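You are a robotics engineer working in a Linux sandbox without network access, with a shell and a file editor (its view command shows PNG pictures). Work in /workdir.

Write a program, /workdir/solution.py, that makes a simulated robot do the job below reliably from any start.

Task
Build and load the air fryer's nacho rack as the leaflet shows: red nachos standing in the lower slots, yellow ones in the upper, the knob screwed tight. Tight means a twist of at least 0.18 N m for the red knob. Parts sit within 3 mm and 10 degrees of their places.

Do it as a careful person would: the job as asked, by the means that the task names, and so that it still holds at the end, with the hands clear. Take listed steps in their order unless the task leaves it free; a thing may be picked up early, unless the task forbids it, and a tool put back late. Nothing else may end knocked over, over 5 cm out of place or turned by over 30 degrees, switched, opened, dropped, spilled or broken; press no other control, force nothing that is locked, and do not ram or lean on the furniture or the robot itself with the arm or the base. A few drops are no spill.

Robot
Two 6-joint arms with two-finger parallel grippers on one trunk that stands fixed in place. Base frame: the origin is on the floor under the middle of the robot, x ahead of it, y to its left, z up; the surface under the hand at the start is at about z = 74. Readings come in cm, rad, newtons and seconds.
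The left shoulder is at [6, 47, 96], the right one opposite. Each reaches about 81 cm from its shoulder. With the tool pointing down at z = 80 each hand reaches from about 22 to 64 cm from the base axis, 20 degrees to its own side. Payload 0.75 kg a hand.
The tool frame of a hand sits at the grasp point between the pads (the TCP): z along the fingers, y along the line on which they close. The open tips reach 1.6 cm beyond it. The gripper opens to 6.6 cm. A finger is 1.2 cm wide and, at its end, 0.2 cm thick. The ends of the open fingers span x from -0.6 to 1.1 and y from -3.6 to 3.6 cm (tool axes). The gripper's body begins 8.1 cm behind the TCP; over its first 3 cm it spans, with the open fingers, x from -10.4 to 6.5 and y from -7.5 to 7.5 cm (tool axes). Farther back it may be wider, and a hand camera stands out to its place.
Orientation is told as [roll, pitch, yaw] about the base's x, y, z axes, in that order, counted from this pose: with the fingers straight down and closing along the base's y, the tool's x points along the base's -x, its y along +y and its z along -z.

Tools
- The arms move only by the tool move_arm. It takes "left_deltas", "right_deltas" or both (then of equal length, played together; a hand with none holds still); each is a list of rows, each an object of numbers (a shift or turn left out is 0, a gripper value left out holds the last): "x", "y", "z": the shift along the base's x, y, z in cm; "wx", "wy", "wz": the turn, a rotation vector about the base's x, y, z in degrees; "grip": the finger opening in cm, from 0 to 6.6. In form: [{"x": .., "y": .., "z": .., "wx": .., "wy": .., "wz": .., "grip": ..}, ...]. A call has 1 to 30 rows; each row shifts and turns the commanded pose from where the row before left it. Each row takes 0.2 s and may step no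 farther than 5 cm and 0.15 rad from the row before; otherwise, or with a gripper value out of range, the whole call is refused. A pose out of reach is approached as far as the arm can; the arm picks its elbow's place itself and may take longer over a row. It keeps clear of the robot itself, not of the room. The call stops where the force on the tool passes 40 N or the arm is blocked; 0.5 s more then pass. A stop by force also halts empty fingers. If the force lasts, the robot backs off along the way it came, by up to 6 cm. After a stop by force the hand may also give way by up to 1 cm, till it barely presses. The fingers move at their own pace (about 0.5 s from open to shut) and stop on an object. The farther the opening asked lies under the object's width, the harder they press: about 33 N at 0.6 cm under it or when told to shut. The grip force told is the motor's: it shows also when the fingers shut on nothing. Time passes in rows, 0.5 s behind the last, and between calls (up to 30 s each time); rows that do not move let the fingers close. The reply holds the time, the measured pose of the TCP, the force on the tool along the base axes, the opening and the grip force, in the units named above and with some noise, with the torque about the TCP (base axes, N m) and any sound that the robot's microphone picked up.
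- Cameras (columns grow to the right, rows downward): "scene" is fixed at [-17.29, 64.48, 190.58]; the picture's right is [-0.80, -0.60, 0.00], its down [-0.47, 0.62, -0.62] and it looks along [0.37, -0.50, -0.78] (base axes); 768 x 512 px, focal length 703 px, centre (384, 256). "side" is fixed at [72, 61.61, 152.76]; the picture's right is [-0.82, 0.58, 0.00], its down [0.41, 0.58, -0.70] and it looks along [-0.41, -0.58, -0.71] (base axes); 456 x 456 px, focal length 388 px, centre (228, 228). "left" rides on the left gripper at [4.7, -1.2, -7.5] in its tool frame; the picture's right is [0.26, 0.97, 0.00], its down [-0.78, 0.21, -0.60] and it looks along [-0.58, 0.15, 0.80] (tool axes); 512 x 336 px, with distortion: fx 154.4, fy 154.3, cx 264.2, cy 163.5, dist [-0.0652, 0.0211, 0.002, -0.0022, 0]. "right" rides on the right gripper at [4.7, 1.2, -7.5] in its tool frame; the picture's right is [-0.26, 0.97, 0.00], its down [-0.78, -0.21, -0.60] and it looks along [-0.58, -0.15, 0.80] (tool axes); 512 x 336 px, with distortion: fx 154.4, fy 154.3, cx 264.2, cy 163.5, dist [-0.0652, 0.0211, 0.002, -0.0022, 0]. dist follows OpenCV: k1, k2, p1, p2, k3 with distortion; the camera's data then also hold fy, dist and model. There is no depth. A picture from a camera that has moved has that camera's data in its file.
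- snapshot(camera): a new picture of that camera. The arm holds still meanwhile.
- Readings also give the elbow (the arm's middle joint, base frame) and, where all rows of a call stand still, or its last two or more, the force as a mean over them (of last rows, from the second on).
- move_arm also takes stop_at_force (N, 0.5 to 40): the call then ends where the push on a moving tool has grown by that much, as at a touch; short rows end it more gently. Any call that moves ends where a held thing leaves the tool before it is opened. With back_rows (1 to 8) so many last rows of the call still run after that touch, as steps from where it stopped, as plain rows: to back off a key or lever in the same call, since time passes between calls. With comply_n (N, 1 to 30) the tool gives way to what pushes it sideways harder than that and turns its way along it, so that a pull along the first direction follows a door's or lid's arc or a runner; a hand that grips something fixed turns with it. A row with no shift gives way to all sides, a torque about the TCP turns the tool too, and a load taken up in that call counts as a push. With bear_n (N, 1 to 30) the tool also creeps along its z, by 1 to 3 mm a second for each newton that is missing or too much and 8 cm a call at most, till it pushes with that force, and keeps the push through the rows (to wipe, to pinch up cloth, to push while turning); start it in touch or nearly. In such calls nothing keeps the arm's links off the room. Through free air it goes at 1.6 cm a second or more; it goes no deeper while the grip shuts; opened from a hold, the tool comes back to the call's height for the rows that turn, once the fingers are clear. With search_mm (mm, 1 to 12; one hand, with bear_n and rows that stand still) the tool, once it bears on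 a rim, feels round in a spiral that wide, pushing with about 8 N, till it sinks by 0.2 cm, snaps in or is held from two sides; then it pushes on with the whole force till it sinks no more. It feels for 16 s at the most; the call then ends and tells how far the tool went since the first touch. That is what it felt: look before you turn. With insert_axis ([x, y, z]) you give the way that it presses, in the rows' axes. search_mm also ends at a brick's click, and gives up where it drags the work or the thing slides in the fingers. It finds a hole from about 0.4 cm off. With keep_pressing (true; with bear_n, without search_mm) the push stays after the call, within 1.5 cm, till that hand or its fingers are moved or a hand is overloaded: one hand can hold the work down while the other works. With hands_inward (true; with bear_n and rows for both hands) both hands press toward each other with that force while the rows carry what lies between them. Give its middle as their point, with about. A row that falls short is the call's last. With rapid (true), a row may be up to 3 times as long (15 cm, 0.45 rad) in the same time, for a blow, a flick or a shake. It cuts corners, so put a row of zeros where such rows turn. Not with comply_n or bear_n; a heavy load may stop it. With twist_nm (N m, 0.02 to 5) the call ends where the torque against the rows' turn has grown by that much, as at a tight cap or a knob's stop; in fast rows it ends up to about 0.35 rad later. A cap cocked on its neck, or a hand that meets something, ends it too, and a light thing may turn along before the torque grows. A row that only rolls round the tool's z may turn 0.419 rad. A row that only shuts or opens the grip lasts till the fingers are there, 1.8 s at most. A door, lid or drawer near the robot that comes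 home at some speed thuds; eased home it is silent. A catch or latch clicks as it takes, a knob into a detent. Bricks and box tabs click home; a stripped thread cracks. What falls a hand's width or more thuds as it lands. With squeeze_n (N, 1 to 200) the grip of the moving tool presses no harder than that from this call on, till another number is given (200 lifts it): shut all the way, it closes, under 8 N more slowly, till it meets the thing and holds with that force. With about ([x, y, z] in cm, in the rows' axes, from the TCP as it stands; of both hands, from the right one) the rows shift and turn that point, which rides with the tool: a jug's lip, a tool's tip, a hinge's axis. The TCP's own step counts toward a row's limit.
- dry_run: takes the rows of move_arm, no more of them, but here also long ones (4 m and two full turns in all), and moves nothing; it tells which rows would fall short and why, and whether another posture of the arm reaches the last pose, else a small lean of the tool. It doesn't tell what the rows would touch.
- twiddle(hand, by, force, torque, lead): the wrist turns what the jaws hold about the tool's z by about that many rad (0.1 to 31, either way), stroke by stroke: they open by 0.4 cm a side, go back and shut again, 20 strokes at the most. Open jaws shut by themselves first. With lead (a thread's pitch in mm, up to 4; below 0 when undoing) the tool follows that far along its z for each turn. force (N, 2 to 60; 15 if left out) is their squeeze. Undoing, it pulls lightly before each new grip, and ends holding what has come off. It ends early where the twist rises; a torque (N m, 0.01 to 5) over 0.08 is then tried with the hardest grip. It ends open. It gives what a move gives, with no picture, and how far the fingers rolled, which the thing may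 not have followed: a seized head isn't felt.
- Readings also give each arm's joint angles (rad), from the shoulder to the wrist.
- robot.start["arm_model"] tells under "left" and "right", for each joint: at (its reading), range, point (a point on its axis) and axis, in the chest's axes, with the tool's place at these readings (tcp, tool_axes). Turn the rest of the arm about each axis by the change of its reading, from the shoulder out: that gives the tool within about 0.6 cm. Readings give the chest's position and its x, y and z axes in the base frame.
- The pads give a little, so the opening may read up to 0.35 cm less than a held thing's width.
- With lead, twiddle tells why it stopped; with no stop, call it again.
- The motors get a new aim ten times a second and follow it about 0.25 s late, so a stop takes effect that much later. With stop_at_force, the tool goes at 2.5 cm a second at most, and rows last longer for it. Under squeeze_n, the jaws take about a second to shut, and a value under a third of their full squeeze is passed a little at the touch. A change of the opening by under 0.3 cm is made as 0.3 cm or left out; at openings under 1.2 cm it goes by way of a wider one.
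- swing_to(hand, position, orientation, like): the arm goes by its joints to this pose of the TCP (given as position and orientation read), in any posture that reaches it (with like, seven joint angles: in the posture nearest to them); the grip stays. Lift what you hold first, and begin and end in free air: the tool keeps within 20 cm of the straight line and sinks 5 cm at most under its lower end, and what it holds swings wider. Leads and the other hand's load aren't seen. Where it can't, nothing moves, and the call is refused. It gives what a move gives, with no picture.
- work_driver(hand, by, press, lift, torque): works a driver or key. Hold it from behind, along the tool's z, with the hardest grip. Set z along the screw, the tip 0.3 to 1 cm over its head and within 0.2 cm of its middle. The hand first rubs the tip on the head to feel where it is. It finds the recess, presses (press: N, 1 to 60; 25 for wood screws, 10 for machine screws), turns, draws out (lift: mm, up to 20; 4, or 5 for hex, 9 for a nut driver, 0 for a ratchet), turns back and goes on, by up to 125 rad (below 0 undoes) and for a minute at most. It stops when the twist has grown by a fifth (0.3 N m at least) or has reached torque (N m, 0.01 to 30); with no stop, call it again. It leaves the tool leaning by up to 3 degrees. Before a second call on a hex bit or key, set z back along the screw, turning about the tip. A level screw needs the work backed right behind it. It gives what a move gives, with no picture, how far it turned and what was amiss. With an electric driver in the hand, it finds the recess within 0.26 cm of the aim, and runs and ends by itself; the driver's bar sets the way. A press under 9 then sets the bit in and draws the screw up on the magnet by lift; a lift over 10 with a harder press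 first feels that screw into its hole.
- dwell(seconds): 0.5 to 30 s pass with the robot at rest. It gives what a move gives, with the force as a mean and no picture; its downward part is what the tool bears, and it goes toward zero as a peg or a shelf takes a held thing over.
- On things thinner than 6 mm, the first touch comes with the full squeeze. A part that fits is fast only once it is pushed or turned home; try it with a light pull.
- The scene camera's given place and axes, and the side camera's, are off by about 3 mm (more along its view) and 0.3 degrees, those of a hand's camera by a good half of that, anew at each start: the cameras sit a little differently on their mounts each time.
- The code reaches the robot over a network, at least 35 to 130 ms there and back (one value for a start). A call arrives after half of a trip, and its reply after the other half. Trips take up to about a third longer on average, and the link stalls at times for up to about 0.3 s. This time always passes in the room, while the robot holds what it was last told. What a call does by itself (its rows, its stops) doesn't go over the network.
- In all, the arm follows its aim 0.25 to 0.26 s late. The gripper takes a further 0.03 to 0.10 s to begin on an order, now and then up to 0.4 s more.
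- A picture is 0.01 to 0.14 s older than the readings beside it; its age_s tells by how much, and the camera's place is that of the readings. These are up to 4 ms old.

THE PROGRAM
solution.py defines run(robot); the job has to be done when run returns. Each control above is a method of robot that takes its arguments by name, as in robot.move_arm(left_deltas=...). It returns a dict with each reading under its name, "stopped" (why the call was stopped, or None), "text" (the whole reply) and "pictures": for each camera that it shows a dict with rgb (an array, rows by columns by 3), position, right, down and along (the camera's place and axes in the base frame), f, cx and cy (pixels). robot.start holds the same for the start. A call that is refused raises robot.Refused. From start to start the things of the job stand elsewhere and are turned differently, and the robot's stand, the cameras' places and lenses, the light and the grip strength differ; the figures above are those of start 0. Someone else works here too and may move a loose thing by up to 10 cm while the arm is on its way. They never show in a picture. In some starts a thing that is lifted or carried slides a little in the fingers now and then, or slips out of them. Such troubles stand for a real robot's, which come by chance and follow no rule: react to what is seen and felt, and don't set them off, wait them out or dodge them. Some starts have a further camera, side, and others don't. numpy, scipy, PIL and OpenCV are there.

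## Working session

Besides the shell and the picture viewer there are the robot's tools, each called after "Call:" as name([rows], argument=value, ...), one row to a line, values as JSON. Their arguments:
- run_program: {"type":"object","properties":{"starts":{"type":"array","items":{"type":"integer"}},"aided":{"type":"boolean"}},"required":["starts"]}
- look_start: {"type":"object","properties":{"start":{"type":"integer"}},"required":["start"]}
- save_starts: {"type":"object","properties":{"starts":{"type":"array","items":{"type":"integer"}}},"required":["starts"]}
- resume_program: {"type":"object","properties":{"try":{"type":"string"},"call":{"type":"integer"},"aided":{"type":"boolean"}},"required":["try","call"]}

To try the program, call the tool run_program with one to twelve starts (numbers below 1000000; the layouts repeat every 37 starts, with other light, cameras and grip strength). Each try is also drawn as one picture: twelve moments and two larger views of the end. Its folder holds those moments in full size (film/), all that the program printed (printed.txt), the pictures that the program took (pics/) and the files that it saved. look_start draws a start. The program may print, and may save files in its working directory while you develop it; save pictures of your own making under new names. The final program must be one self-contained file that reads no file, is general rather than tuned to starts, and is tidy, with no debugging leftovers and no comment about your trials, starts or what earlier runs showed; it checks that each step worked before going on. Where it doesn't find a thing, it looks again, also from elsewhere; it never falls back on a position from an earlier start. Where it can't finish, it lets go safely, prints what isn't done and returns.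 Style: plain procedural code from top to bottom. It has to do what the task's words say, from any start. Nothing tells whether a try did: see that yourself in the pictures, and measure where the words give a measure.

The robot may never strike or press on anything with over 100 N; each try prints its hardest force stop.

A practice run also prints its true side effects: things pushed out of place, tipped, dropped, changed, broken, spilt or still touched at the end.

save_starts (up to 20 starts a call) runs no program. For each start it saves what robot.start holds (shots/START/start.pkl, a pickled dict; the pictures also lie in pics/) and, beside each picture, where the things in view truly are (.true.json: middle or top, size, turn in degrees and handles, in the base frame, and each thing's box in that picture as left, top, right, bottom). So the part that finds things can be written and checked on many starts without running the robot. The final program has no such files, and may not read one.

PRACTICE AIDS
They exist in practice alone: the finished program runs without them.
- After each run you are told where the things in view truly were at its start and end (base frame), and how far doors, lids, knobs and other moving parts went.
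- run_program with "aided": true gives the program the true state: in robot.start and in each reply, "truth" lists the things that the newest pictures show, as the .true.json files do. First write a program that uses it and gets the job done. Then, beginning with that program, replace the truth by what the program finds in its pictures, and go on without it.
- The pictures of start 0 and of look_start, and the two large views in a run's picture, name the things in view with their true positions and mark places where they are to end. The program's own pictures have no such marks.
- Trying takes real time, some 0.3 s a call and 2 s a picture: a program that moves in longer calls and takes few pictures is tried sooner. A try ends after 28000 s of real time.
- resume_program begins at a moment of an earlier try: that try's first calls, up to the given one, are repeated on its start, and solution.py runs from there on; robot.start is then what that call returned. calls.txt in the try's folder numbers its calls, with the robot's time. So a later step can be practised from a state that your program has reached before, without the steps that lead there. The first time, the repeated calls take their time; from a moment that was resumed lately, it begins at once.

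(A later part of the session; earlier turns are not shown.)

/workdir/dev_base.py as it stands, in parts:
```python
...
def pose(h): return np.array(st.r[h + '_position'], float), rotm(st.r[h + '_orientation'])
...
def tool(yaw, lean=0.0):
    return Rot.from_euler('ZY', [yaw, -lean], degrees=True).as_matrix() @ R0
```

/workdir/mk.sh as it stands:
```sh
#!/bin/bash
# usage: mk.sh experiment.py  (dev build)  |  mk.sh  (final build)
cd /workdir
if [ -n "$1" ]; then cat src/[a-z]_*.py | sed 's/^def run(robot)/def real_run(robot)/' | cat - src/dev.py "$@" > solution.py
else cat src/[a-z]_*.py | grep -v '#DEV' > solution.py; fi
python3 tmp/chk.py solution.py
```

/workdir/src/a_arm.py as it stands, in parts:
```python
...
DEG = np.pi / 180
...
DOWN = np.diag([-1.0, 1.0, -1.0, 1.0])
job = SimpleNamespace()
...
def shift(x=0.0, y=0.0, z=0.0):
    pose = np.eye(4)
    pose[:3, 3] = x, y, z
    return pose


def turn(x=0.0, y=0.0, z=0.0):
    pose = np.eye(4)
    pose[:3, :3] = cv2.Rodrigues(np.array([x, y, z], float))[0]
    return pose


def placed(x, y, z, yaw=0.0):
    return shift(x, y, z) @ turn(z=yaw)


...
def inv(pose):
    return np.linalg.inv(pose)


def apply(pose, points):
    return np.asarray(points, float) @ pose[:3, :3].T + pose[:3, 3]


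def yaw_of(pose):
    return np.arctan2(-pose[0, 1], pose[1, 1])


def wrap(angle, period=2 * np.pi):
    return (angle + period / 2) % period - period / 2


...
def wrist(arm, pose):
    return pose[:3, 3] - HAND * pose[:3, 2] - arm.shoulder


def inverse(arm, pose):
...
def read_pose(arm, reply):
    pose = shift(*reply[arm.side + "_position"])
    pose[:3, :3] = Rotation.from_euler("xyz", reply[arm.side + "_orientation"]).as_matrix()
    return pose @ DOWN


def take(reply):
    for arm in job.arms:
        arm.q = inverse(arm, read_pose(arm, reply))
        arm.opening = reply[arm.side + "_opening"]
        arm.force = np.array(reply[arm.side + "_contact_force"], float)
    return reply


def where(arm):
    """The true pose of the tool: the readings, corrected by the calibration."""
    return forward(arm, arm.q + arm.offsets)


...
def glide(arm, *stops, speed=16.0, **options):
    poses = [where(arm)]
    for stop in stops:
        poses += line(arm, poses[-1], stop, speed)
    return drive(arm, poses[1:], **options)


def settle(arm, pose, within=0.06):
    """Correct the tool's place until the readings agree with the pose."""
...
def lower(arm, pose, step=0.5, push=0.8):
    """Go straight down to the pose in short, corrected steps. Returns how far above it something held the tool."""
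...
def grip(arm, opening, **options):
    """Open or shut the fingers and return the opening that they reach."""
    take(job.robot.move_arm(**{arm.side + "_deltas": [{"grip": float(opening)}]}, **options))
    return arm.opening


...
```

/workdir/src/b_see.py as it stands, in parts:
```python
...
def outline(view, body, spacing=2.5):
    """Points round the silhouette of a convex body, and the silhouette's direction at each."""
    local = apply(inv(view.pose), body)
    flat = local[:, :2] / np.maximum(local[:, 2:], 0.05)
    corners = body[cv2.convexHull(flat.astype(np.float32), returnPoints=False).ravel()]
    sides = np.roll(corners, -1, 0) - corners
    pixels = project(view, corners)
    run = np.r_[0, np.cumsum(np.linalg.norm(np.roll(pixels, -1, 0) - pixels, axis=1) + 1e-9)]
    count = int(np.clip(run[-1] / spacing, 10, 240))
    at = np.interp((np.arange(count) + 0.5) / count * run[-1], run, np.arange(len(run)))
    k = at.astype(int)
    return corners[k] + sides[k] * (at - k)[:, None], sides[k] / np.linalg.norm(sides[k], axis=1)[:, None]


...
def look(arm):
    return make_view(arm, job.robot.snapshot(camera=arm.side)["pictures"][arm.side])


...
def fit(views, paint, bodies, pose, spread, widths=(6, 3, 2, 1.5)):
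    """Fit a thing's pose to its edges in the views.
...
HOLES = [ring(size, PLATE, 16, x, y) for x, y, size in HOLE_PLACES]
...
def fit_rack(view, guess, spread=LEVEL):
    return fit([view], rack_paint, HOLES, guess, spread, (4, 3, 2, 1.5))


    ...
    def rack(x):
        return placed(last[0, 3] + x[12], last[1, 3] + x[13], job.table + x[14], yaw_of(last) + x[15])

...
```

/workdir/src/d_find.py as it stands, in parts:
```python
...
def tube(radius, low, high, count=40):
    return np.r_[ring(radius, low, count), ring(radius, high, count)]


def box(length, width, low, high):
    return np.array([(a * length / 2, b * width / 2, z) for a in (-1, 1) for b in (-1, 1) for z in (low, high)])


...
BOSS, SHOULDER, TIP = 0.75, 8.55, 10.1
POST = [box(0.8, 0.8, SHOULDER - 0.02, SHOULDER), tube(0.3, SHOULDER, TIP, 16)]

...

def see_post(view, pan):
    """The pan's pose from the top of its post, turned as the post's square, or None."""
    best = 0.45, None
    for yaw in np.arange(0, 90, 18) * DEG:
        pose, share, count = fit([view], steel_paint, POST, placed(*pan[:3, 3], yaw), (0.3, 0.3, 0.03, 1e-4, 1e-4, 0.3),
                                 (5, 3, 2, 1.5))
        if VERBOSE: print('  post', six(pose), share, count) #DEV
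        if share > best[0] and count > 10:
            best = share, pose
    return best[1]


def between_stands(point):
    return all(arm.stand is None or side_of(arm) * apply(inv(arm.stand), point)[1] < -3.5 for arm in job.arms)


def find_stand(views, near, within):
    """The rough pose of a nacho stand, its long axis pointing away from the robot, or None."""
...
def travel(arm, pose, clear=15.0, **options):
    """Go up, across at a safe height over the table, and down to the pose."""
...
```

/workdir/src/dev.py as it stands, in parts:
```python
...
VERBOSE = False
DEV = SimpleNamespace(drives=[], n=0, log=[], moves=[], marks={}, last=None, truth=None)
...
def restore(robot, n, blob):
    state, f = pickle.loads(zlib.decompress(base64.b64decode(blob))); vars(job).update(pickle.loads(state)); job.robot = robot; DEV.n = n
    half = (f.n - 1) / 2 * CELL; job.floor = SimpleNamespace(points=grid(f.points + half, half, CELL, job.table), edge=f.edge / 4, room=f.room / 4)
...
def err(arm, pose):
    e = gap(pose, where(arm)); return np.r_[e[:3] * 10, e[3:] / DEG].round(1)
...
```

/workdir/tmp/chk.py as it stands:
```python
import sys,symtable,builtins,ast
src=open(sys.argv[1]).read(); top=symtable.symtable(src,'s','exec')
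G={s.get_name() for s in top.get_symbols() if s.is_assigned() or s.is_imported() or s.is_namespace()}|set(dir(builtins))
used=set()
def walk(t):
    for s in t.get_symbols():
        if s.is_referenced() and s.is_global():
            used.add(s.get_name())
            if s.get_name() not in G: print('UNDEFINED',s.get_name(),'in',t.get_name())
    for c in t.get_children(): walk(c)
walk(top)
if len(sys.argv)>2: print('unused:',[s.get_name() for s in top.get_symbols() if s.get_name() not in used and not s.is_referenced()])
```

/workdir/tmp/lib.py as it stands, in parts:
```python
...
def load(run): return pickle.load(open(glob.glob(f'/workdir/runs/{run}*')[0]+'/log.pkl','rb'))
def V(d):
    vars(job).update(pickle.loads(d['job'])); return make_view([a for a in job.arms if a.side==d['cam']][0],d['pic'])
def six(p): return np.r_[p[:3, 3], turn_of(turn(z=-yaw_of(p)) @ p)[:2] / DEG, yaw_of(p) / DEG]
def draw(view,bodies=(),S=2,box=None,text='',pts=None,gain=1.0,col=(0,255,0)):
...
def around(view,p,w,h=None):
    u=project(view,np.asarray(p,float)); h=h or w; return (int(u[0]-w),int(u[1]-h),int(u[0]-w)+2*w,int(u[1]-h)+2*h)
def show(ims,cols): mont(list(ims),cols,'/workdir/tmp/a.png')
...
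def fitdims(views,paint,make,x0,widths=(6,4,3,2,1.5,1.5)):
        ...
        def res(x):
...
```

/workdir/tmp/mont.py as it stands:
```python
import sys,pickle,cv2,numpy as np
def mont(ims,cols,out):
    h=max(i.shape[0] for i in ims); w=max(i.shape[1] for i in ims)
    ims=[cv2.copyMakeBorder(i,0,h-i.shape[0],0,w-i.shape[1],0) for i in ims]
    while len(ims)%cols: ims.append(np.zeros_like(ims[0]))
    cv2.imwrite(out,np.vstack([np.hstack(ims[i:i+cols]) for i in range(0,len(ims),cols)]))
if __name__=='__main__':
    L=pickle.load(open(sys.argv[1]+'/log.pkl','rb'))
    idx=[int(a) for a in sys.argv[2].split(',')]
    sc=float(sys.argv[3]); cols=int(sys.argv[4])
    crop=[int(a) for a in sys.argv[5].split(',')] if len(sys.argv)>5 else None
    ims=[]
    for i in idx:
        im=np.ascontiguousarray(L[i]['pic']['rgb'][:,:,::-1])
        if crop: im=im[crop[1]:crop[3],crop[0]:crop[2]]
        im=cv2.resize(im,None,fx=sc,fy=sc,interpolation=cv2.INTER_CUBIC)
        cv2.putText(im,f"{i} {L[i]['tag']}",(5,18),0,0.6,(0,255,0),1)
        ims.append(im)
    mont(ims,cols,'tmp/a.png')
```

```bash
cd /workdir && cut -c1-150 runs/016_start0/printed.txt | head -70; sed -n 60,105p runs/016_start0/calls.txt | cut -c1-170
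```

```text
agree [-5.93 17.01]
MARK survey 49 t 87.0
pan [46.67 -2.12 74.03  0.01 -0.03  0.  ] riser [ 29.72 -21.56  74.    -0.    -0.    -0.  ] knob [ 33.31 -11.97  74.    -0.    -0.    20.52]
pan spot [35.49 -0.14 74.  ] [np.float64(55.6), np.float64(55.4)] right
  see pan [46.61 -2.03 74.01  0.01 -0.04  0.  ] 0.7666666666666667 115
  see pan [46.62 -2.03 74.01  0.02 -0.04  0.  ] 0.7266666666666667 109
  see pan [46.74 -1.99 73.93  0.01  0.02 -0.  ] 0.7046979865771812 105
  post [46.57 -1.98 74.01 -0.   -0.    2.8 ] 0.6470588235294118 22
  post [46.57 -1.97 74.01 -0.   -0.   12.7 ] 0.5588235294117647 19
  post [46.58 -1.96 74.01 -0.   -0.   39.64] 0.5294117647058824 18
  post [46.73 -1.84 74.02 -0.    0.   50.85] 0.35294117647058826 12
  post [46.57 -1.98 74.01 -0.    0.   83.18] 0.5882352941176471 20
  took pan 1.09 [-1.3 -0.7 -0.1 -0.5  0.3  0.3]
STOPPED 60 stopped in row 6 (right hand): the force on the tool passed its limit at 40 N (the readings are from after the stop); the commanded pose is
  see pan [45.2  -2.81 73.99  0.01 -0.02  0.  ] 0.7111111111111111 96
  see pan [45.2  -2.81 73.99  0.01 -0.02  0.  ] 0.725925925925926 98
  see pan [45.31 -2.75 73.94  0.    0.02  0.  ] 0.6865671641791045 92
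  post [45.17 -2.73 73.99 -0.   -0.   -0.56] 0.6666666666666666 22
  post [45.27 -2.64 73.99 -0.    0.   20.32] 0.48484848484848486 16
  post [45.37 -2.57 73.99 -0.    0.   38.02] 0.46875 15
  post [45.29 -2.62 73.99 -0.    0.   63.03] 0.45454545454545453 15
  post [45.21 -2.67 73.99 -0.    0.   79.07] 0.5454545454545454 18
  took pan 1.09 [-0.3  0.6 -0.2 -0.1  0.   0. ]
STOPPED 71 stopped in row 6 (right hand): the force on the tool passed its limit at 40 N (the readings are from after the stop); the commanded pose is
  see pan [44.28 -2.94 73.95  0.01 -0.    0.  ] 0.6796875 87
  see pan [44.25 -2.96 73.96  0.01 -0.01  0.  ] 0.7209302325581395 93
  see pan [44.32 -2.88 73.93 -0.01  0.01  0.  ] 0.7244094488188977 92
  post [44.22 -2.91 73.93  0.   -0.   -3.36] 0.59375 19
  post [44.33 -2.82 73.93 -0.   -0.   24.11] 0.53125 17
  post [44.37 -2.81 73.93 -0.    0.   37.35] 0.5 16
  post [44.37 -2.81 73.93 -0.    0.   54.67] 0.4375 14
  post [44.27 -2.85 73.93 -0.    0.   71.25] 0.46875 15
  took pan 1.07 [-0.9  0.4 -1.2 -0.3 -0.2  0. ]
STOPPED 82 stopped in row 6 (right hand): the force on the tool passed its limit at 40 N (the readings are from after the stop); the commanded pose is
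  see pan [42.67 -3.37 73.95 -0.    0.01  0.  ] 0.7054263565891473 91
  see pan [42.66 -3.38 73.95 -0.    0.01  0.  ] 0.6356589147286822 82
  see pan [42.68 -3.36 73.95 -0.01  0.01  0.  ] 0.7441860465116279 96
  post [42.65 -3.25 73.95 -0.   -0.   -5.2 ] 0.40625 13
  post [42.68 -3.24 73.95  0.    0.   31.  ] 0.4375 14
  post [42.67 -3.24 73.95 -0.    0.   38.66] 0.4375 14
  post [42.69 -3.24 73.95 -0.    0.   53.57] 0.4375 14
  post [42.56 -3.33 73.95 -0.   -0.   75.76] 0.5 16
  took pan 1.07 [-0.6 -0.2  0.6 -0.2  0.4  0.1]
  lower 97 [-1.  -1.2  2.5 -0.3  0.3 -0.2] [-11.5 -18.6  -2.8] 1.07
  lower 98 [-0.6 -0.7  2.3 -0.1  0.1 -0.1] [ -9.  -13.    2.8] 1.07
  lower 99 [-0.2 -0.5  2.1 -0.1  0.   0.1] [ -8.2 -13.6   4.7] 1.09
  lower 100 [-0.  -0.1  2.  -0.  -0.   0.1] [-4.5 -6.5  9.1] 1.07
  lower 101 [ 0.3  0.5  2.   0.3 -0.1  0.2] [-6.5 -9.4 10.4] 1.09
MARK pan 103 t 151.7
  see pan [35.7  -0.03 73.92 -0.02  0.01  0.  ] 0.7205882352941176 98
  see pan [35.58 -0.19 73.97  0.01 -0.01  0.  ] 0.6058394160583942 83
  see pan [35.7  -0.03 73.93 -0.02  0.01  0.  ] 0.7352941176470589 100
  post [35.58 -0.08 73.93  0.   -0.   -5.75] 0.45161290322580644 14
  post [35.68  0.03 73.93 -0.   -0.   21.75] 0.2903225806451613 9
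  post [35.67  0.02 73.93 -0.    0.   43.19] 0.3548387096774194 11
  post [35.64 -0.01 73.93 -0.   -0.   61.71] 0.3870967741935484 12
  post [35.65 -0.01 73.93 -0.    0.   66.72] 0.3548387096774194 11
POST [35.58 -0.08 73.93  0.   -0.   -5.75]
  post [35.67 -0.06 73.93  0.   -0.   -9.01] 0.3235294117647059 11
  post [35.66 -0.12 73.93  0.   -0.    8.24] 0.38235294117647056 13
  post [35.68 -0.02 73.93  0.   -0.   40.07] 0.29411764705882354 10
  post [35.68 -0.04 73.93  0.    0.   46.28] 0.2647058823529412 9
  post [35.67 -0.11 73.93 -0.   -0.   68.56] 0.3235294117647059 11
POST None
  post [35.76 -0.06 73.93  0.    0.   10.17] 0.36363636363636365 12
  post [35.69 -0.06 73.93  0.   -0.   21.78] 0.45454545454545453 15
  post [35.67 -0.06 73.93  0.   -0.   26.06] 0.42424242424242425 14
  post [35.76 -0.07 73.93  0.    0.   58.69] 0.2727272727272727 9
  post [35.77 -0.05 73.93  0.    0.   85.47] 0.3333333333333333 11
POST [35.69 -0.06 73.93  0.   -0.   21.78]
60 103.6 s move_arm
61 104.6 s move_arm
62 105.8 s move_arm
63 107.4 s move_arm
64 107.5 s snapshot
65 109.0 s move_arm
66 110.8 s move_arm
67 110.9 s snapshot
68 112.4 s move_arm
69 113.5 s move_arm
70 114.5 s move_arm
71 116.2 s move_arm
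72 117.2 s move_arm
73 118.5 s move_arm
74 120.1 s move_arm
75 120.2 s snapshot
76 121.1 s move_arm
77 122.9 s move_arm
78 123.0 s snapshot
79 124.6 s move_arm
80 125.6 s move_arm
81 126.6 s move_arm
82 128.4 s move_arm
83 129.4 s move_arm
84 130.6 s move_arm
85 132.2 s move_arm
86 132.4 s snapshot
87 133.8 s move_arm
88 135.6 s move_arm
89 135.7 s snapshot
90 137.2 s move_arm
91 138.3 s move_arm
92 139.3 s move_arm
93 140.3 s move_arm
94 141.3 s move_arm
95 142.3 s move_arm
96 145.4 s move_arm
97 146.2 s move_arm
98 147.0 s move_arm
99 147.8 s move_arm
100 148.7 s move_arm
101 149.5 s move_arm
102 150.5 s move_arm
103 151.7 s move_arm
104 153.6 s move_arm
105 153.7 s snapshot
```

```bash
cd /workdir && cat > tmp/mv.py <<'E'
import sys,pickle,glob,numpy as np
np.set_printoptions(precision=2,suppress=True,linewidth=170)
M=pickle.load(open(glob.glob(f'/workdir/runs/{sys.argv[1]}*')[0]+'/mov.pkl','rb'))
a,b=int(sys.argv[2]),int(sys.argv[3])
for n,name,kw,o in M:
    if a<=n<=b:
        h='left' if 'left_deltas' in kw or kw.get('hand')=='left' else 'right'; rows=kw.get(h+'_deltas',[])
        S=np.array([[r.get(k,0) for k in ('x','y','z','wx','wy','wz')] for r in rows]).reshape(-1,6)
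        print(n,name[:5],h[0],len(rows),S.sum(0),'->',np.array(o[h+'_position']),'F',np.array(o[h+'_contact_force']),o[h+'_opening'],(o['stopped'] or '')[:400 if len(sys.argv)>4 else 40])
        if len(sys.argv)>4 and a==b: print(S); print(o['text'])
E
python3 tmp/mv.py 016 56 62;  python3 tmp/mv.py 016 60 60 v; python3 tmp/mv.py 016 94 98
```

```text
56 move_ r 2 [ 0.21  0.02 -0.32 -0.33 -0.32 -0.25] -> [47.25 -3.47 82.45] F [-16.5 -17.3  -0.6] 2.99 
57 move_ r 2 [-0.14  0.35  1.93  1.21 -1.18  0.32] -> [46.98 -3.54 82.04] F [19.6 20.2 -3.1] 2.99 
58 move_ r 2 [ 0.27  0.    0.78  0.25 -0.26  0.17] -> [47.01 -3.51 82.5 ] F [ 2.8  3.7 -5.9] 2.99 
59 move_ r 1 [0 0 0 0 0 0] -> [46.97 -3.56 82.54] F [-5.4 -6.2 -4.3] 1.09 
60 move_ r 14 [-11.36   1.78  -1.24  -0.91   1.28   9.81] -> [45.94 -3.86 83.97] F [-5.6 -5.5 -3.7] 1.09 stopped in row 6 (right hand): the force
61 move_ r 1 [0 0 0 0 0 0] -> [46.15 -3.73 84.45] F [6.8 8.4 2.2] 2.57 
62 move_ r 3 [ 0.17  0.11  6.85  1.57 -1.46 -0.21] -> [46.31 -3.66 89.31] F [-0.3  1.  -8. ] 2.57 
60 move_ r 14 [-11.36   1.78  -1.24  -0.91   1.28   9.81] -> [45.94 -3.86 83.97] F [-5.6 -5.5 -3.7] 1.09 stopped in row 6 (right hand): the force on the tool passed its limit at 40 N (the readings are from after the stop); the commanded pose is now the measured one
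[[-0.01 -0.02  1.23 -0.01 -0.01 -0.05]
 [-0.02 -0.04  2.53 -0.01 -0.01 -0.12]
 [-0.01 -0.02  1.23 -0.   -0.   -0.07]
 [-0.87  0.22 -0.29 -0.01  0.12  0.88]
 [-1.38  0.28 -0.02  0.16  0.08  1.23]
 [-2.19  0.43 -0.03  0.22  0.1   1.94]
 [-2.49  0.46 -0.03  0.12 -0.04  2.27]
 [-2.13  0.4  -0.02  0.12 -0.01  1.75]
 [-1.34  0.25 -0.01  0.07 -0.01  1.16]
 [-0.7   0.13 -0.01  0.04 -0.01  0.63]
 [-0.17 -0.26 -2.82 -1.62  1.06  0.05]
 [-0.03 -0.03 -2.02  0.01  0.01  0.1 ]
 [-0.01 -0.02 -0.98  0.    0.01  0.05]
 [ 0.    0.    0.    0.    0.    0.  ]]
clock: 103.6
left_position: [36.05, 40.81, 99.44]
left_orientation: [-0.071, -0.051, 0.021]
left_contact_force: [-3.3, 0.0, -2.0]
left_wrist_torque: [-0.05, -0.33, 0.0]
left_opening: 6.6
left_finger_force: 0.1
left_joint angles: [0.162, -0.187, 0.0, 2.002, 0.065, 1.264, 0.164]
left_elbow: [6.33, 47.0, 126.59]
right_position: [45.94, -3.86, 83.97]
right_orientation: [-0.018, -0.039, 0.967]
right_contact_force: [-5.6, -5.5, -3.7]
right_wrist_torque: [-0.17, 0.19, 0.03]
right_opening: 1.09
right_finger_force: 32.9
right_joint angles: [0.827, 0.981, 0.0, 0.719, -0.012, 1.403, -0.138]
right_elbow: [25.11, -26.2, 107.7]
right joints allow a turn about the tool's z of: [3.142, -2.793]
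chest position: [-0.01, -0.0, 95.99]
chest axes: [[1.0, 0.0, -0.0001], [0.0, 1.0, 0.0], [0.0001, 0.0, 1.0]]
stops so far: 1, the hardest at 40 N
stopped in row 6 (right hand): the force on the tool passed its limit at 40 N (the readings are from after the stop); the commanded pose is now the measured one
94 move_ r 2 [ 0.01  0.15  0.61  0.01 -0.25  0.68] -> [43.13 -4.72 82.61] F [-0.1 -1.5 -5.7] 2.96 
95 move_ r 1 [0 0 0 0 0 0] -> [43.13 -4.71 82.64] F [ 2.8  2.2 -1.4] 1.07 
96 move_ r 12 [-7.18  2.86 -1.2  -1.72  0.63 10.07] -> [36.32 -1.57 83.3 ] F [ 1.1  3.  -0.9] 1.07 
97 move_ r 1 [-0.04  0.46 -0.26  0.7   0.12 -0.56] -> [36.16 -1.51 82.68] F [-11.5 -18.6  -2.8] 1.07 
98 move_ r 1 [ 0.14 -0.07 -0.38 -0.18 -0.46  0.61] -> [36.2  -1.46 82.66] F [ -9.  -13.    2.8] 1.07 
```

```bash
cd /workdir && cat > tmp/res.py <<'E'
import sys,pickle,glob
m=pickle.load(open(glob.glob(f'/workdir/runs/{sys.argv[1]}*')[0]+'/marks.pkl','rb')); n,b=m[sys.argv[2]]
open('/workdir/tmp/blob.py','w').write(f'N0={n}\nBLOB={b!r}\n'); print(n,len(b),{k:v[0] for k,v in m.items()})
E
python3 tmp/res.py 016 survey
cat > tmp/e4.py <<'E'
def experiment(robot):
    restore(robot, 59, BLOB); take(robot.start); arm = job.arms[1]
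    P = where(arm)
    def say(t): print(t, DEV.n, err(arm, P), arm.force, arm.q[2].round(2))
    glide(arm, shift(z=5) @ P, speed=8, rest=3); say('lift')
    glide(arm, shift(z=5) @ P, speed=8, rest=3); say('lift')
    for sp in (3, 5, 8, 12):
        glide(arm, shift(-11, 2, 5) @ P, speed=sp, rest=3); say('in %d' % sp)
        glide(arm, shift(0, 0, 5) @ P, speed=sp, rest=3); say('out')
    lower(arm, P); grip(arm, 3)
    glide(arm, shift(z=5) @ P, speed=8, rest=3); say('lift free')
    for sp in (12, 20, 30):
        glide(arm, shift(-11, 2, 5) @ P, speed=sp, rest=3); say('free in %d' % sp)
        glide(arm, shift(0, 0, 5) @ P, speed=sp, rest=3); say('out')
E
./mk.sh tmp/blob.py tmp/e4.py
```

```text
49 23808 {'survey': 49, 'pan': 103, 'rack': 123}
```

Call:
resume_program(try="016_start0", call=59)

```text
start 0: the program ran to its end; ended at 143 s after 24 calls; force stops 5, the hardest at 40 N; side effects: none; picture: runs/017_start0/film.png
truly, at the start (base frame, cm): black drip pan middle [47.0, -3.0, 79.1], turned -90.0 degrees; round slotted rack middle [45.4, 17.8, 75.0], turned -90.0 degrees; round slotted rack middle [46.2, -24.8, 75.0], turned 82.0 degrees; black riser middle [29.5, -22.1, 75.8], turned -97.0 degrees; red chilli nacho middle [28.4, 35.7, 77.5], turned -88.0 degrees; red chilli nacho middle [34.6, 35.9, 77.5], turned -88.0 degrees; red chilli nacho middle [37.7, 36.0, 77.5], turned -88.0 degrees; red chilli nacho middle [47.0, 36.4, 77.5], turned -88.0 degrees; red chilli nacho middle [40.3, -40.7, 77.5], turned -92.0 degrees; red chilli nacho middle [49.6, -40.9, 77.5], turned -92.0 degrees; red chilli nacho middle [52.7, -41.0, 77.5], turned -92.0 degrees; red chilli nacho middle [58.9, -41.2, 77.5], turned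 -92.0 degrees; yellow corn nacho middle [31.5, 35.8, 77.5], turned -88.0 degrees; yellow corn nacho middle [40.8, 36.2, 77.5], turned -88.0 degrees; yellow corn nacho middle [43.9, 36.3, 77.5], turned -88.0 degrees; yellow corn nacho middle [50.1, 36.5, 77.5], turned -88.0 degrees
truly, at the end (base frame, cm): black drip pan middle [47.2, -2.8, 79.1], turned -125.0 degrees; round slotted rack middle [45.4, 17.8, 75.0], turned -90.0 degrees; round slotted rack middle [46.2, -24.8, 75.0], turned 82.0 degrees; black riser middle [29.5, -22.1, 75.8], turned -97.0 degrees; red chilli nacho middle [28.4, 35.7, 77.5], turned -88.0 degrees; red chilli nacho middle [34.6, 35.9, 77.5], turned -88.0 degrees; red chilli nacho middle [37.7, 36.0, 77.5], turned -88.0 degrees; red chilli nacho middle [47.0, 36.4, 77.5], turned -88.0 degrees; red chilli nacho middle [40.3, -40.7, 77.5], turned -92.0 degrees; red chilli nacho middle [49.6, -40.9, 77.5], turned -92.0 degrees; red chilli nacho middle [52.7, -41.0, 77.5], turned -92.0 degrees; yellow corn nacho middle [31.5, 35.8, 77.5], turned -88.0 degrees; yellow corn nacho middle [40.8, 36.2, 77.5], turned -88.0 degrees; yellow corn nacho middle [43.9, 36.3, 77.5], turned -88.0 degrees; yellow corn nacho middle [50.1, 36.5, 77.5], turned -88.0 degrees; yellow corn nacho middle [37.2, -40.6, 77.5], turned -92.0 degrees
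lift 60 [ 2.2  2.  45.8 -0.6  0.6 -0.1] [  8.1   8.8 -14.7] 0.4
STOPPED 61 stopped in row 2 (right hand): the force on the tool passed its limit at 40 N (the readings are from after the stop); the commanded pose is now the measured one
lift 61 [ 0.3  0.  38.9 -1.   1.  -0.1] [-13.6 -14.8  -6.1] 0.43
STOPPED 62 stopped in row 9 (right hand): the force on the tool passed its limit at 40 N (the readings are from after the stop); the commanded pose is now the measured one
in 3 62 [-24.8  -0.7   5.   -3.8   3.4  -0.1] [-17.8 -20.   -5.7] 0.56
out 63 [-0.6 -3.3 29.6 -1.5  1.6 -0. ] [-6.7 -5.8 -9.8] 0.46
STOPPED 64 stopped in row 5 (right hand): the force on the tool passed its limit at 40 N (the readings are from after the stop); the commanded pose is now the measured one
in 5 64 [-12.6  -4.2  12.1  -2.8   2.6  -0.2] [-16.8 -19.   -5.9] 0.53
out 65 [ 1.2 -2.3 33.4 -1.1  1.  -0.2] [15.5 17.2 -6.7] 0.46
STOPPED 66 stopped in row 4 (right hand): the force on the tool passed its limit at 40 N (the readings are from after the stop); the commanded pose is now the measured one
in 8 66 [-10.7  -6.   10.1  -2.7   2.7  -0.4] [-15.9 -18.8  -5.6] 0.54
out 67 [ 1.3 -1.8 37.9 -1.3  1.   0. ] [-7.8 -8.2 -9.9] 0.43
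STOPPED 68 stopped in row 4 (right hand): the force on the tool passed its limit at 40 N (the readings are from after the stop); the commanded pose is now the measured one
in 12 68 [-17.1  -1.6  16.1  -2.8   2.3  -0. ] [-16.9 -18.6  -6. ] 0.55
out 69 [ 2.  -2.1 39.1 -0.7  1.3 -0.1] [-12.9 -13.   -9.1] 0.44
lift free 77 [ 1.2  3.7 56.5  0.4 -0.1  0.1] [-2.3 -0.5 -5.2] 0.42
free in 12 78 [-108.6   17.3   51.5    0.1   -0.5   -0.4] [11.5 18.  -1.1] 0.96
out 79 [-1.9  0.9 50.9  0.1  0.3  0.3] [-16.5 -16.6  -1.5] 0.47
free in 20 80 [-109.3   21.9   47.1   -0.2   -0.2   -0.2] [11.5 18.1 -2.3] 0.93
out 81 [-2.7 -1.1 54.2  0.1  0.2  0. ] [-18.6 -18.5  -2. ] 0.5
free in 30 82 [-106.8   19.4   48.1    0.    -0.1    0. ] [11.4 17.3 -1.6] 0.94
out 83 [-3.2 -0.3 49.5  0.1  0.1  0.1] [-17.4 -18.5  -2.3] 0.51
```

```bash
cd /workdir && cat > tmp/t11.py <<'E'
exec(open('/workdir/tmp/lib.py').read())
import os
for r in sorted(glob.glob('/workdir/runs/0*')):
    if not os.path.exists(r+'/mov.pkl'): continue
    M=pickle.load(open(r+'/mov.pkl','rb')); out=[]
    for h,sy in (('left',47),('right',-47)):
        arm=SimpleNamespace(side=h,shoulder=np.array([6,sy,96.])); rows=[]
        for m in M:
            o=m[-1]
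            if not isinstance(o,dict) or h+'_position' not in o: continue
            P=read_pose(arm,o); q=inverse(arm,P); w=wrist(arm,P); F=np.array(o[h+'_contact_force'])
            rows.append((q[2],F@w/np.linalg.norm(w),np.linalg.norm(F)))
        rows=np.array(rows)
        if len(rows)<10: continue
        k=rows[:,1]*np.sin(rows[:,0]/2)
        out.append('%s k %.1f %.1f maxF %.0f minq %.2f'%(h[0],k.min(),k.max(),rows[:,2].max(),rows[:,0].min()))
    print(os.path.basename(r),out)
M=pickle.load(open('/workdir/runs/017_start0/mov.pkl','rb'))
arm=SimpleNamespace(side='right',shoulder=np.array([6,-47,96.]))
for m in M:
    o=m[-1]; P=read_pose(arm,o); q=inverse(arm,P); w=wrist(arm,P); F=np.array(o['right_contact_force'])
    print(m[0],q[1:3].round(3),round(np.linalg.norm(w),1),F,round(F@w/np.linalg.norm(w)*np.sin(q[2]/2),1),o['right_wrist_torque'],o['right_opening'])
E
python3 tmp/t11.py
```

```text
Traceback (most recent call last):
  File "/workdir/tmp/t11.py", line 9, in <module>
    o=m[-1]
      ~^^^^
KeyError: -1
```

```bash
cd /workdir && sed -i 's/            o=m\[-1\]$/            o=m[-1] if isinstance(m,(tuple,list)) else m/' tmp/t11.py && python3 tmp/t11.py
```

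```text
007_start0 []
009_start5 []
012_start16 []
012_start20 []
013_start0 ['l k -9.1 10.2 maxF 30 minq 0.44', 'r k -8.8 10.0 maxF 27 minq 0.56']
014_start0 ['l k -8.9 9.7 maxF 27 minq 0.50', 'r k -9.0 9.6 maxF 23 minq 0.62']
014_start16 ['l k -9.4 8.6 maxF 24 minq 0.56', 'r k -8.1 7.9 maxF 29 minq 0.46']
014_start4 ['l k -9.8 10.2 maxF 16 minq 1.36', 'r k -9.1 9.4 maxF 26 minq 0.55']
015_start0 []
016_start0 ['l k -8.7 7.9 maxF 27 minq 0.51', 'r k -8.7 9.1 maxF 30 minq 0.33']
017_start0 ['l k -3.2 1.3 maxF 4 minq 1.80', 'r k -7.5 9.5 maxF 29 minq 0.40']
60 [1.18 0.4 ] 59.4 [  8.1   8.8 -14.7] 1.8 [0.23, -0.1, 0.05] 1.09
61 [1.18 0.43] 59.2 [-13.6 -14.8  -6.1] -4.5 [0.04, -0.06, -0.03] 1.09
62 [1.17 0.56] 58.2 [-17.8 -20.   -5.7] -7.5 [0.08, -0.27, -0.06] 1.07
63 [1.18 0.46] 59.0 [-6.7 -5.8 -9.8] -2.4 [0.03, -0.2, -0.02] 1.07
64 [1.17 0.54] 58.4 [-16.8 -19.   -5.9] -6.8 [0.18, -0.16, 0.0] 1.07
65 [1.18 0.46] 59.0 [15.5 17.2 -6.7] 4.9 [-0.28, 0.17, -0.06] 1.07
66 [1.17 0.54] 58.4 [-15.9 -18.8  -5.6] -6.7 [0.08, -0.19, -0.03] 1.07
67 [1.18 0.43] 59.2 [-7.8 -8.2 -9.9] -2.8 [0.21, -0.05, 0.0] 1.07
68 [1.16 0.55] 58.3 [-16.9 -18.6  -6. ] -7.0 [0.05, -0.12, -0.04] 1.07
69 [1.18 0.44] 59.1 [-12.9 -13.   -9.1] -4.3 [0.12, -0.19, -0.03] 1.07
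70 [1.17 0.51] 58.6 [19.4 20.5 -6.7] 6.9 [-0.16, 0.25, 0.01] 1.07
71 [1.17 0.55] 58.3 [18.1 19.4 -8.1] 6.9 [-0.35, 0.15, 0.01] 1.07
72 [1.17 0.58] 58.1 [18.7 20.  -8.8] 7.5 [-0.17, 0.24, -0.02] 1.07
73 [1.17 0.59] 58.0 [-6.6 -6.  -6.4] -2.8 [0.16, -0.06, 0.02] 0.78
74 [1.16 0.58] 58.0 [-15.2 -18.2  -5.5] -7.0 [0.19, -0.02, 0.04] 0.75
75 [1.17 0.58] 58.1 [-12.5 -13.6  -2.7] -5.3 [-0.21, 0.21, -0.01] 0.75
76 [1.17 0.58] 58.1 [ -9.2 -10.3  -0.7] -3.9 [-0.14, 0.22, -0.03] 2.96
77 [1.16 0.43] 59.2 [-2.3 -0.5 -5.2] -0.6 [0.11, -0.28, 0.01] 2.96
78 [0.88 0.96] 53.7 [11.5 18.  -1.1] 9.5 [-0.2, 0.24, 0.02] 2.96
79 [1.14 0.48] 58.9 [-16.5 -16.6  -1.5] -5.5 [0.06, -0.14, 0.0] 2.96
80 [0.9  0.93] 54.1 [11.5 18.1 -2.3] 9.2 [-0.17, 0.25, 0.02] 2.96
81 [1.12 0.5 ] 58.7 [-18.6 -18.5  -2. ] -6.4 [0.11, -0.28, -0.03] 2.96
82 [0.9  0.94] 54.0 [11.4 17.3 -1.6] 9.1 [-0.16, 0.22, 0.01] 2.96
83 [1.12 0.51] 58.6 [-17.4 -18.5  -2.3] -6.4 [0.13, -0.25, -0.02] 2.96
```

```bash
cd /workdir
cat > tmp/t12.py <<'E'
exec(open('/workdir/tmp/lib.py').read())
L=load('016_start0')
ims=[]
for i,d in enumerate(L):
    if d['n']<50 or 'locate' in d['tag']: continue
    v=V(d)
    if d['n']<113: c=job.pan.pose[:3,3]+(0,0,8.9)
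    elif 'take_part' in d['tag']: c=job.arms[1].rack.pose[:3,3]+(0,0,2.1)
    else: c=apply(v.tool,(0,0,.6))
    ims.append(draw(v,S=5,box=around(v,c,22,24),text=f"{i} {d['n']}",gain=1.2))
show(ims,5)
E
python3 tmp/t12.py
```

```text
(no output)
```

View /workdir/tmp/a.png

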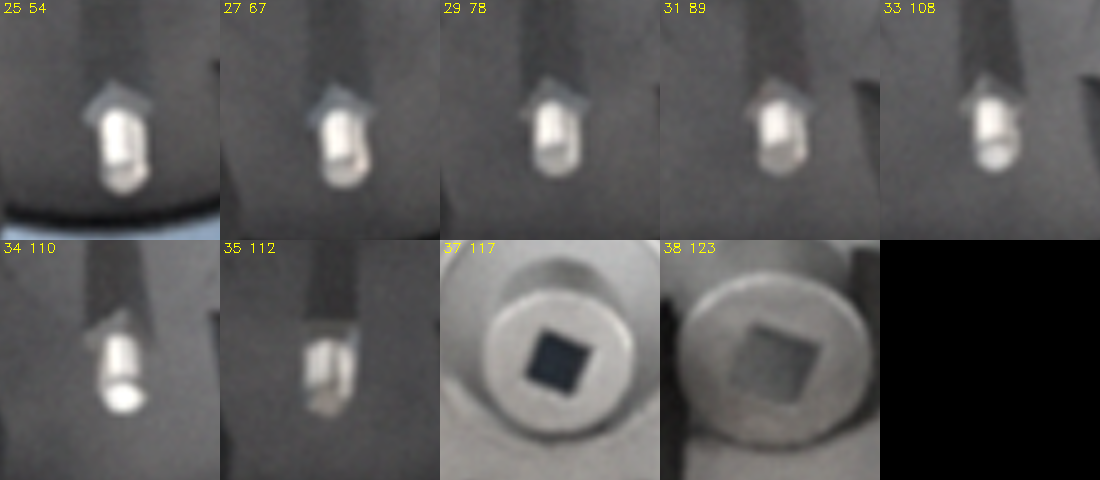

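```bash
cd /workdir && python3 - <<'E'
s=open('src/d_find.py').read()
a=s.index('def see_post'); b=s.index('def between_stands')
s=s[:a]+'''def see_post(view, pan):
    """The pan's pose from the bright tip of its post, or None."""
    pose, share, count = fit([view], steel_paint, [POST_TIP], pan, (0.3, 0.3, 0.02, 1e-4, 1e-4, 1e-4), (5, 3, 2, 1.5))
    if VERBOSE: print('  post', six(pose), share, count) #DEV
    return pose if share > 0.45 and count > 8 else None


def square_up(view, rack):
    """The rack's pose, turned by an eighth if need be so that its axes lie as the square hole in its hub."""
    hole = box(0.95, 0.95, 2.09, 2.1)
    fits = [fit([view], rack_paint, [hole], rack @ turn(z=yaw), (0.05, 0.05, 0.02, 1e-4, 1e-4, 1e-4), (2, 1.5))[1]
            for yaw in (0, 45 * DEG)]
    if VERBOSE: print('  square', fits) #DEV
    return rack if fits[0] >= fits[1] else rack @ turn(z=45 * DEG)


'''+s[b:]
s=s.replace("POST = [box(0.8, 0.8, SHOULDER - 0.02, SHOULDER), tube(0.3, SHOULDER, TIP, 16)]","POST_TIP = tube(0.3, SHOULDER, TIP, 16)")
open('src/d_find.py','w').write(s)
E
cat > tmp/t13.py <<'E'
exec(open('/workdir/tmp/lib.py').read())
L=load('016_start0'); VERBOSE=True
ims=[]
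for i in (25,27,33,34,35):
    v=V(L[i]); p=see_post(v,job.pan.pose); 
    print(fitdims([v],steel_paint,lambda x:[apply(p,tube(x[0],x[1],x[2],16)+(x[3],x[4],0))],[.3,8.55,10.1,0,0],(2,1.5,1.5)))
    ims.append(draw(v,[apply(p,POST_TIP)],S=5,box=around(v,p[:3,3]+(0,0,9),22,24),text=f"{i}",gain=1.2))
v=V(L[37]); r,sh,c=fit_rack(v,job.arms[1].rack.pose); r=square_up(v,r); print(six(r))
print(fitdims([v],rack_paint,lambda x:[apply(r@placed(x[1],x[2],0,x[3]),box(x[0],x[0],2.09,2.1))],[.95,0,0,0],(2,1.5,1.5)))
ims.append(draw(v,[apply(r,box(.95,.95,2.09,2.1))],S=5,box=around(v,r[:3,3]+(0,0,2.1),22,24)))
v=V(L[38]); g=v.tool@np.array([[-.8,-.6,0,0],[-.6,.8,0,0],[0,0,-1,2.7],[0,0,0,1]]); g=placed(*g[:3,3],yaw_of(r)); r,sh,c=fit_rack(v,g,(.3,.3,.3,.05,.05,.1)); print(sh,c,six(inv(v.tool@DOWN)@r)); square_up(v,r)
ims.append(draw(v,[apply(r,box(.95,.95,2.09,2.1))],S=5,box=around(v,r[:3,3]+(0,0,2.1),22,24)))
show(ims,4)
cv2.imwrite('tmp/b.png',draw(v,[apply(r,h) for h in HOLES],S=1.5))
E
python3 tmp/t13.py
```

```text
  post [46.56 -1.98 74.01 -0.   -0.    0.  ] 0.631578947368421 12
(array([ 0.26, 10.24, 11.21, -0.66, -0.55]), np.float64(0.10035852678021556))
  post [45.16 -2.74 73.99 -0.   -0.    3.31] 0.6666666666666666 12
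(array([0.33, 7.44, 9.45, 0.33, 0.24]), np.float64(0.14373549508132025))
  post [35.59 -0.07 73.93 -0.   -0.   85.8 ] 0.5 8Traceback (most recent call last):
  File "/workdir/tmp/t13.py", line 6, in <module>
    print(fitdims([v],steel_paint,lambda x:[apply(p,tube(x[0],x[1],x[2],16)+(x[3],x[4],0))],[.3,8.55,10.1,0,0],(2,1.5,1.5)))
          ~~~~~~~^^^^^^^^^^^^^^^^^^^^^^^^^^^^^^^^^^^^^^^^^^^^^^^^^^^^^^^^^^^^^^^^^^^^^^^^^^^^^^^^^^^^^^^^^^^^^^^^^^^^^^^^^^
  File "<string>", line 27, in fitdims
  File "/workdir/tmp/t13.py", line 6, in <lambda>
    print(fitdims([v],steel_paint,lambda x:[apply(p,tube(x[0],x[1],x[2],16)+(x[3],x[4],0))],[.3,8.55,10.1,0,0],(2,1.5,1.5)))
                                            ~~~~~^^^^^^^^^^^^^^^^^^^^^^^^^^^^^^^^^^^^^^^^^
  File "/workdir/src/a_arm.py", line 55, in apply
    return np.asarray(points, float) @ pose[:3, :3].T + pose[:3, 3]
                                       ~~~~^^^^^^^^
TypeError: 'NoneType' object is not subscriptable
```

View /workdir/tmp/b.png

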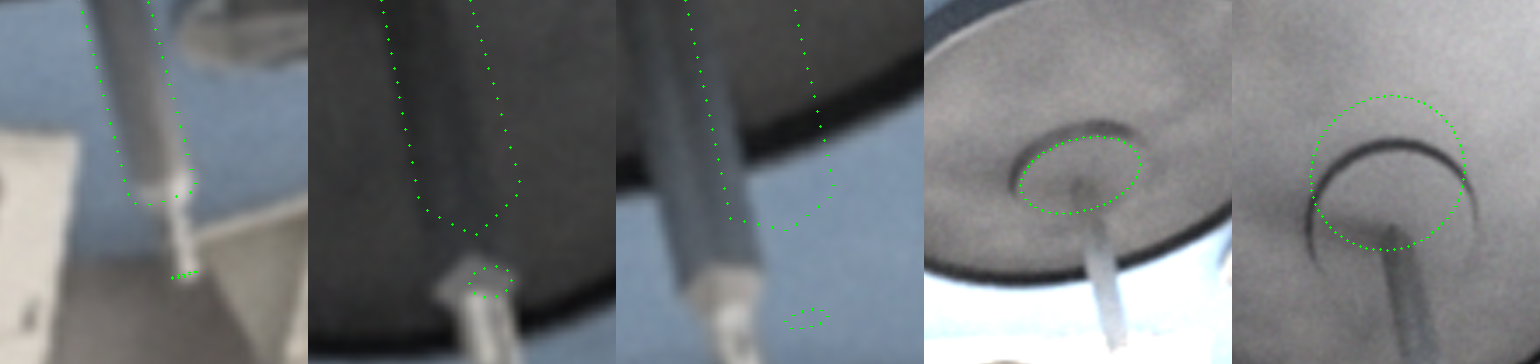

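```bash
cd /workdir && sed -i 's/np.clip(run\[-1\] \/ spacing, 10, 240)/np.clip(run[-1] \/ spacing, 20, 240)/' src/b_see.py && sed -i 's/^    print(fitdims(\[v\],steel.*$//' tmp/t13.py && python3 tmp/t13.py && python3 tmp/res.py 016 rack
cat > tmp/e5.py <<'E'
def experiment(robot):
    global VERBOSE
    restore(robot, N0, BLOB); take(robot.start); arm = job.arms[1]; rack = arm.rack
    v = look(arm); r, sh, c = fit_rack(v, placed(*apply(v.tool, (0, 0, 2.7)), yaw_of(rack.pose)), (.3, .3, .3, .05, .05, .1)); r = square_up(v, r)
    held = inv(v.tool) @ r
    for dx, dy, dyaw in ((0, 0, 0), (0.1, 0, 0), (0, 0.15, 0), (-0.2, 0, 0), (0, 0, 9), (0, 0, 16), (0, 0, -16), (0.3, 0, 0)):
        T = min((placed(35.67 + dx, -0.06 + dy, 74, (9 + dyaw) * DEG + k * np.pi / 2) @ inv(held) for k in range(4)), key=lambda T: abs(wrap(yaw_of(T) - 1.0)))
        if dx == dy == dyaw == 0: travel(arm, shift(z=TIP + 1.5) @ T, rest=1)
        else: glide(arm, shift(z=TIP + 1.5) @ T, speed=6, rest=1)
        settle(arm, shift(z=TIP + 0.5) @ T)
        n = DEV.n; VERBOSE = dx == dy == dyaw == 0
        left = lower(arm, shift(z=SHOULDER - 2.5) @ T); VERBOSE = False
        print(dx, dy, dyaw, 'calls', DEV.n - n, 'foot', round(SHOULDER - 2.5 + left, 2), err(arm, shift(z=SHOULDER - 2.5 + left) @ T), arm.force)
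        v = look(arm); r, sh, c = fit_rack(v, v.tool @ held, (.3, .3, .3, .05, .05, .1)); print('   slip', six(inv(v.tool @ held) @ r), [t['centre'] + [t['yaw']] for t in (DEV.truth['things'] if isinstance(DEV.truth, dict) else DEV.truth) if 'pan' in t['name']])
        glide(arm, shift(z=4.5 - left) @ where(arm), speed=4, rest=1)
E
./mk.sh tmp/blob.py tmp/e5.py
```

```text
  post [46.57 -1.97 74.01  0.    0.    0.  ] 0.65 13
  post [45.15 -2.74 73.99 -0.   -0.    3.31] 0.65 13
  post [35.7   0.04 73.93 -0.    0.   85.8 ] 0.5 10
  post [35.67  0.   73.93 -0.    0.   85.8 ] 0.4 8Traceback (most recent call last):
  File "/workdir/tmp/t13.py", line 7, in <module>
    ims.append(draw(v,[apply(p,POST_TIP)],S=5,box=around(v,p[:3,3]+(0,0,9),22,24),text=f"{i}",gain=1.2))
                       ~~~~~^^^^^^^^^^^^
  File "/workdir/src/a_arm.py", line 55, in apply
    return np.asarray(points, float) @ pose[:3, :3].T + pose[:3, 3]
                                       ~~~~^^^^^^^^
TypeError: 'NoneType' object is not subscriptable
```

Call:
resume_program(try="016_start0", call=123, aided=true)

```text
start 0: the program ran to its end; ended at 288 s after 111 calls; force stops 3, the hardest at 40 N; side effects: nr rack1 is still touched; picture: runs/018_start0/film.png
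truly, at the start (base frame, cm): black drip pan middle [47.0, -3.0, 79.1], turned -90.0 degrees; round slotted rack middle [45.4, 17.8, 75.0], turned -90.0 degrees; round slotted rack middle [46.2, -24.8, 75.0], turned 82.0 degrees; black riser middle [29.5, -22.1, 75.8], turned -97.0 degrees; red chilli nacho middle [28.4, 35.7, 77.5], turned -88.0 degrees; red chilli nacho middle [34.6, 35.9, 77.5], turned -88.0 degrees; red chilli nacho middle [37.7, 36.0, 77.5], turned -88.0 degrees; red chilli nacho middle [47.0, 36.4, 77.5], turned -88.0 degrees; red chilli nacho middle [40.3, -40.7, 77.5], turned -92.0 degrees; red chilli nacho middle [49.6, -40.9, 77.5], turned -92.0 degrees; red chilli nacho middle [52.7, -41.0, 77.5], turned -92.0 degrees; red chilli nacho middle [58.9, -41.2, 77.5], turned -92.0 degrees; yellow corn nacho middle [31.5, 35.8, 77.5], turned -88.0 degrees; yellow corn nacho middle [40.8, 36.2, 77.5], turned -88.0 degrees; yellow corn nacho middle [43.9, 36.3, 77.5], turned -88.0 degrees; yellow corn nacho middle [50.1, 36.5, 77.5], turned -88.0 degrees
truly, at the end (base frame, cm): black drip pan middle [35.4, -0.8, 79.1], turned -86.0 degrees; round slotted rack middle [45.4, 17.8, 75.0], turned -90.0 degrees; round slotted rack middle [36.3, -1.1, 85.4], turned 100.0 degrees; black riser middle [29.5, -22.1, 75.8], turned -97.0 degrees; red chilli nacho middle [28.4, 35.7, 77.5], turned -88.0 degrees; red chilli nacho middle [34.6, 35.9, 77.5], turned -88.0 degrees; red chilli nacho middle [37.7, 36.0, 77.5], turned -88.0 degrees; red chilli nacho middle [47.0, 36.4, 77.5], turned -88.0 degrees; red chilli nacho middle [40.3, -40.7, 77.5], turned -92.0 degrees; red chilli nacho middle [49.6, -40.9, 77.5], turned -92.0 degrees; red chilli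 nacho middle [52.7, -41.0, 77.5], turned -92.0 degrees; red chilli nacho middle [58.9, -41.2, 77.5], turned -92.0 degrees; yellow corn nacho middle [31.5, 35.8, 77.5], turned -88.0 degrees; yellow corn nacho middle [40.8, 36.2, 77.5], turned -88.0 degrees; yellow corn nacho middle [43.9, 36.3, 77.5], turned -88.0 degrees; yellow corn nacho middle [50.1, 36.5, 77.5], turned -88.0 degrees
  lower 58 [ 0.3 -1.  38.5  0.2  0.  -0.1] [4.4 7.3 0.5] 2.34
  lower 59 [ 0.6 -0.8 38.4  0.1 -0.4 -0. ] [-4.9 -8.5 -1.4] 2.34
  lower 60 [-0.3  1.  35.8  0.2  0.  -0.1] [-12.4 -18.7  -2.6] 2.34
  lower 61 [ 0.3  0.5 31.9  0.2 -0.3  0.1] [2.7 2.6 2.3] 2.34
  lower 62 [-0.5  0.1 28.3  0.2 -0.   0. ] [1.5 3.2 3. ] 2.34
  lower 63 [-0.2 -0.4 25.3  0.1  0.1  0. ] [-7.5 -9.   2.9] 2.34
  lower 64 [-0.1  0.6 19.5  0.1  0.1 -0. ] [1.5 3.5 2.8] 2.34
  lower 65 [-0.1  0.6 14.9 -0.2 -0.2  0.1] [2.3 4.3 3. ] 2.34
  lower 66 [-0.4  0.3 10.5  0.2 -0.2 -0. ] [3.5 4.2 3.6] 2.34
  lower 67 [-0.7 -0.3  5.2  0.   0.4 -0. ] [-4.3 -4.6  1. ] 2.34
  lower 68 [-0.4 -0.2 -1.3 -0.1 -0.   0.1] [2.  3.9 3.6] 2.34
0 0 0 calls 11 foot 5.92 [-0.4 -0.2  0.  -0.1 -0.   0.1] [2.  3.9 3.6]
   slip [ 0.02  0.   -0.02  0.13  0.05 -0.01] [[36.1, -0.9, 79.1, -87.0]]
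0.1 0 0 calls 3 foot 10.24 [ 1.   0.   0.   0.2 -0.3 -0. ] [ -8.2 -14.7   6.6]
   slip [ 0.02  0.01  0.    0.15 -0.06  0.03] [[36.0, -1.2, 79.1, -87.0]]
0 0.15 0 calls 3 foot 10.15 [ 2.   0.9  0.   0.8 -0.2 -0.1] [ 0.7 -0.7  7.9]
   slip [-0.05 -0.11  0.29  0.53  1.39  1.33] [[36.0, -1.2, 79.1, -87.0]]
-0.2 0 0 calls 10 foot 8.02 [ 1.3 -0.1  0.   0.2 -0.1 -0.3] [ -9.5 -24.4  13.3]
   slip [-0.1  -0.16  0.3  -1.59  2.64  0.99] [[35.9, -1.1, 79.1, -87.0]]
0 0 9 calls 4 foot 10.12 [ 1.2  0.4  0.   0.5 -0.4 -0. ] [-2.9 -6.4  9.5]
   slip [-0.1  -0.14  0.29 -1.09  2.64  0.94] [[35.4, -0.8, 79.1, -86.0]]
0 0 16 calls 3 foot 10.06 [ 1.5  2.1  0.   0.9 -0.2  0.4] [ 4.4  6.2 15.1]
   slip [-0.14 -0.16  0.33 -1.2   4.31  1.35] [[35.4, -0.8, 79.1, -86.0]]
0 0 -16 calls 5 foot 9.9 [ 0.9  1.1  0.   0.4 -0.6 -0.2] [ -8.6 -13.    5.2]
   slip [-0.02 -0.08  0.14 -1.8  -2.87 -0.97] [[35.4, -0.8, 79.1, -86.0]]
0.3 0 0 calls 3 foot 9.9 [ 0.9  1.7  0.   0.5 -0.4 -0. ] [-3.  -3.9  3.7]
   slip [-0.22 -0.03  0.31 -1.17 -2.04  0.31] [[35.4, -0.8, 79.1, -86.0]]
```

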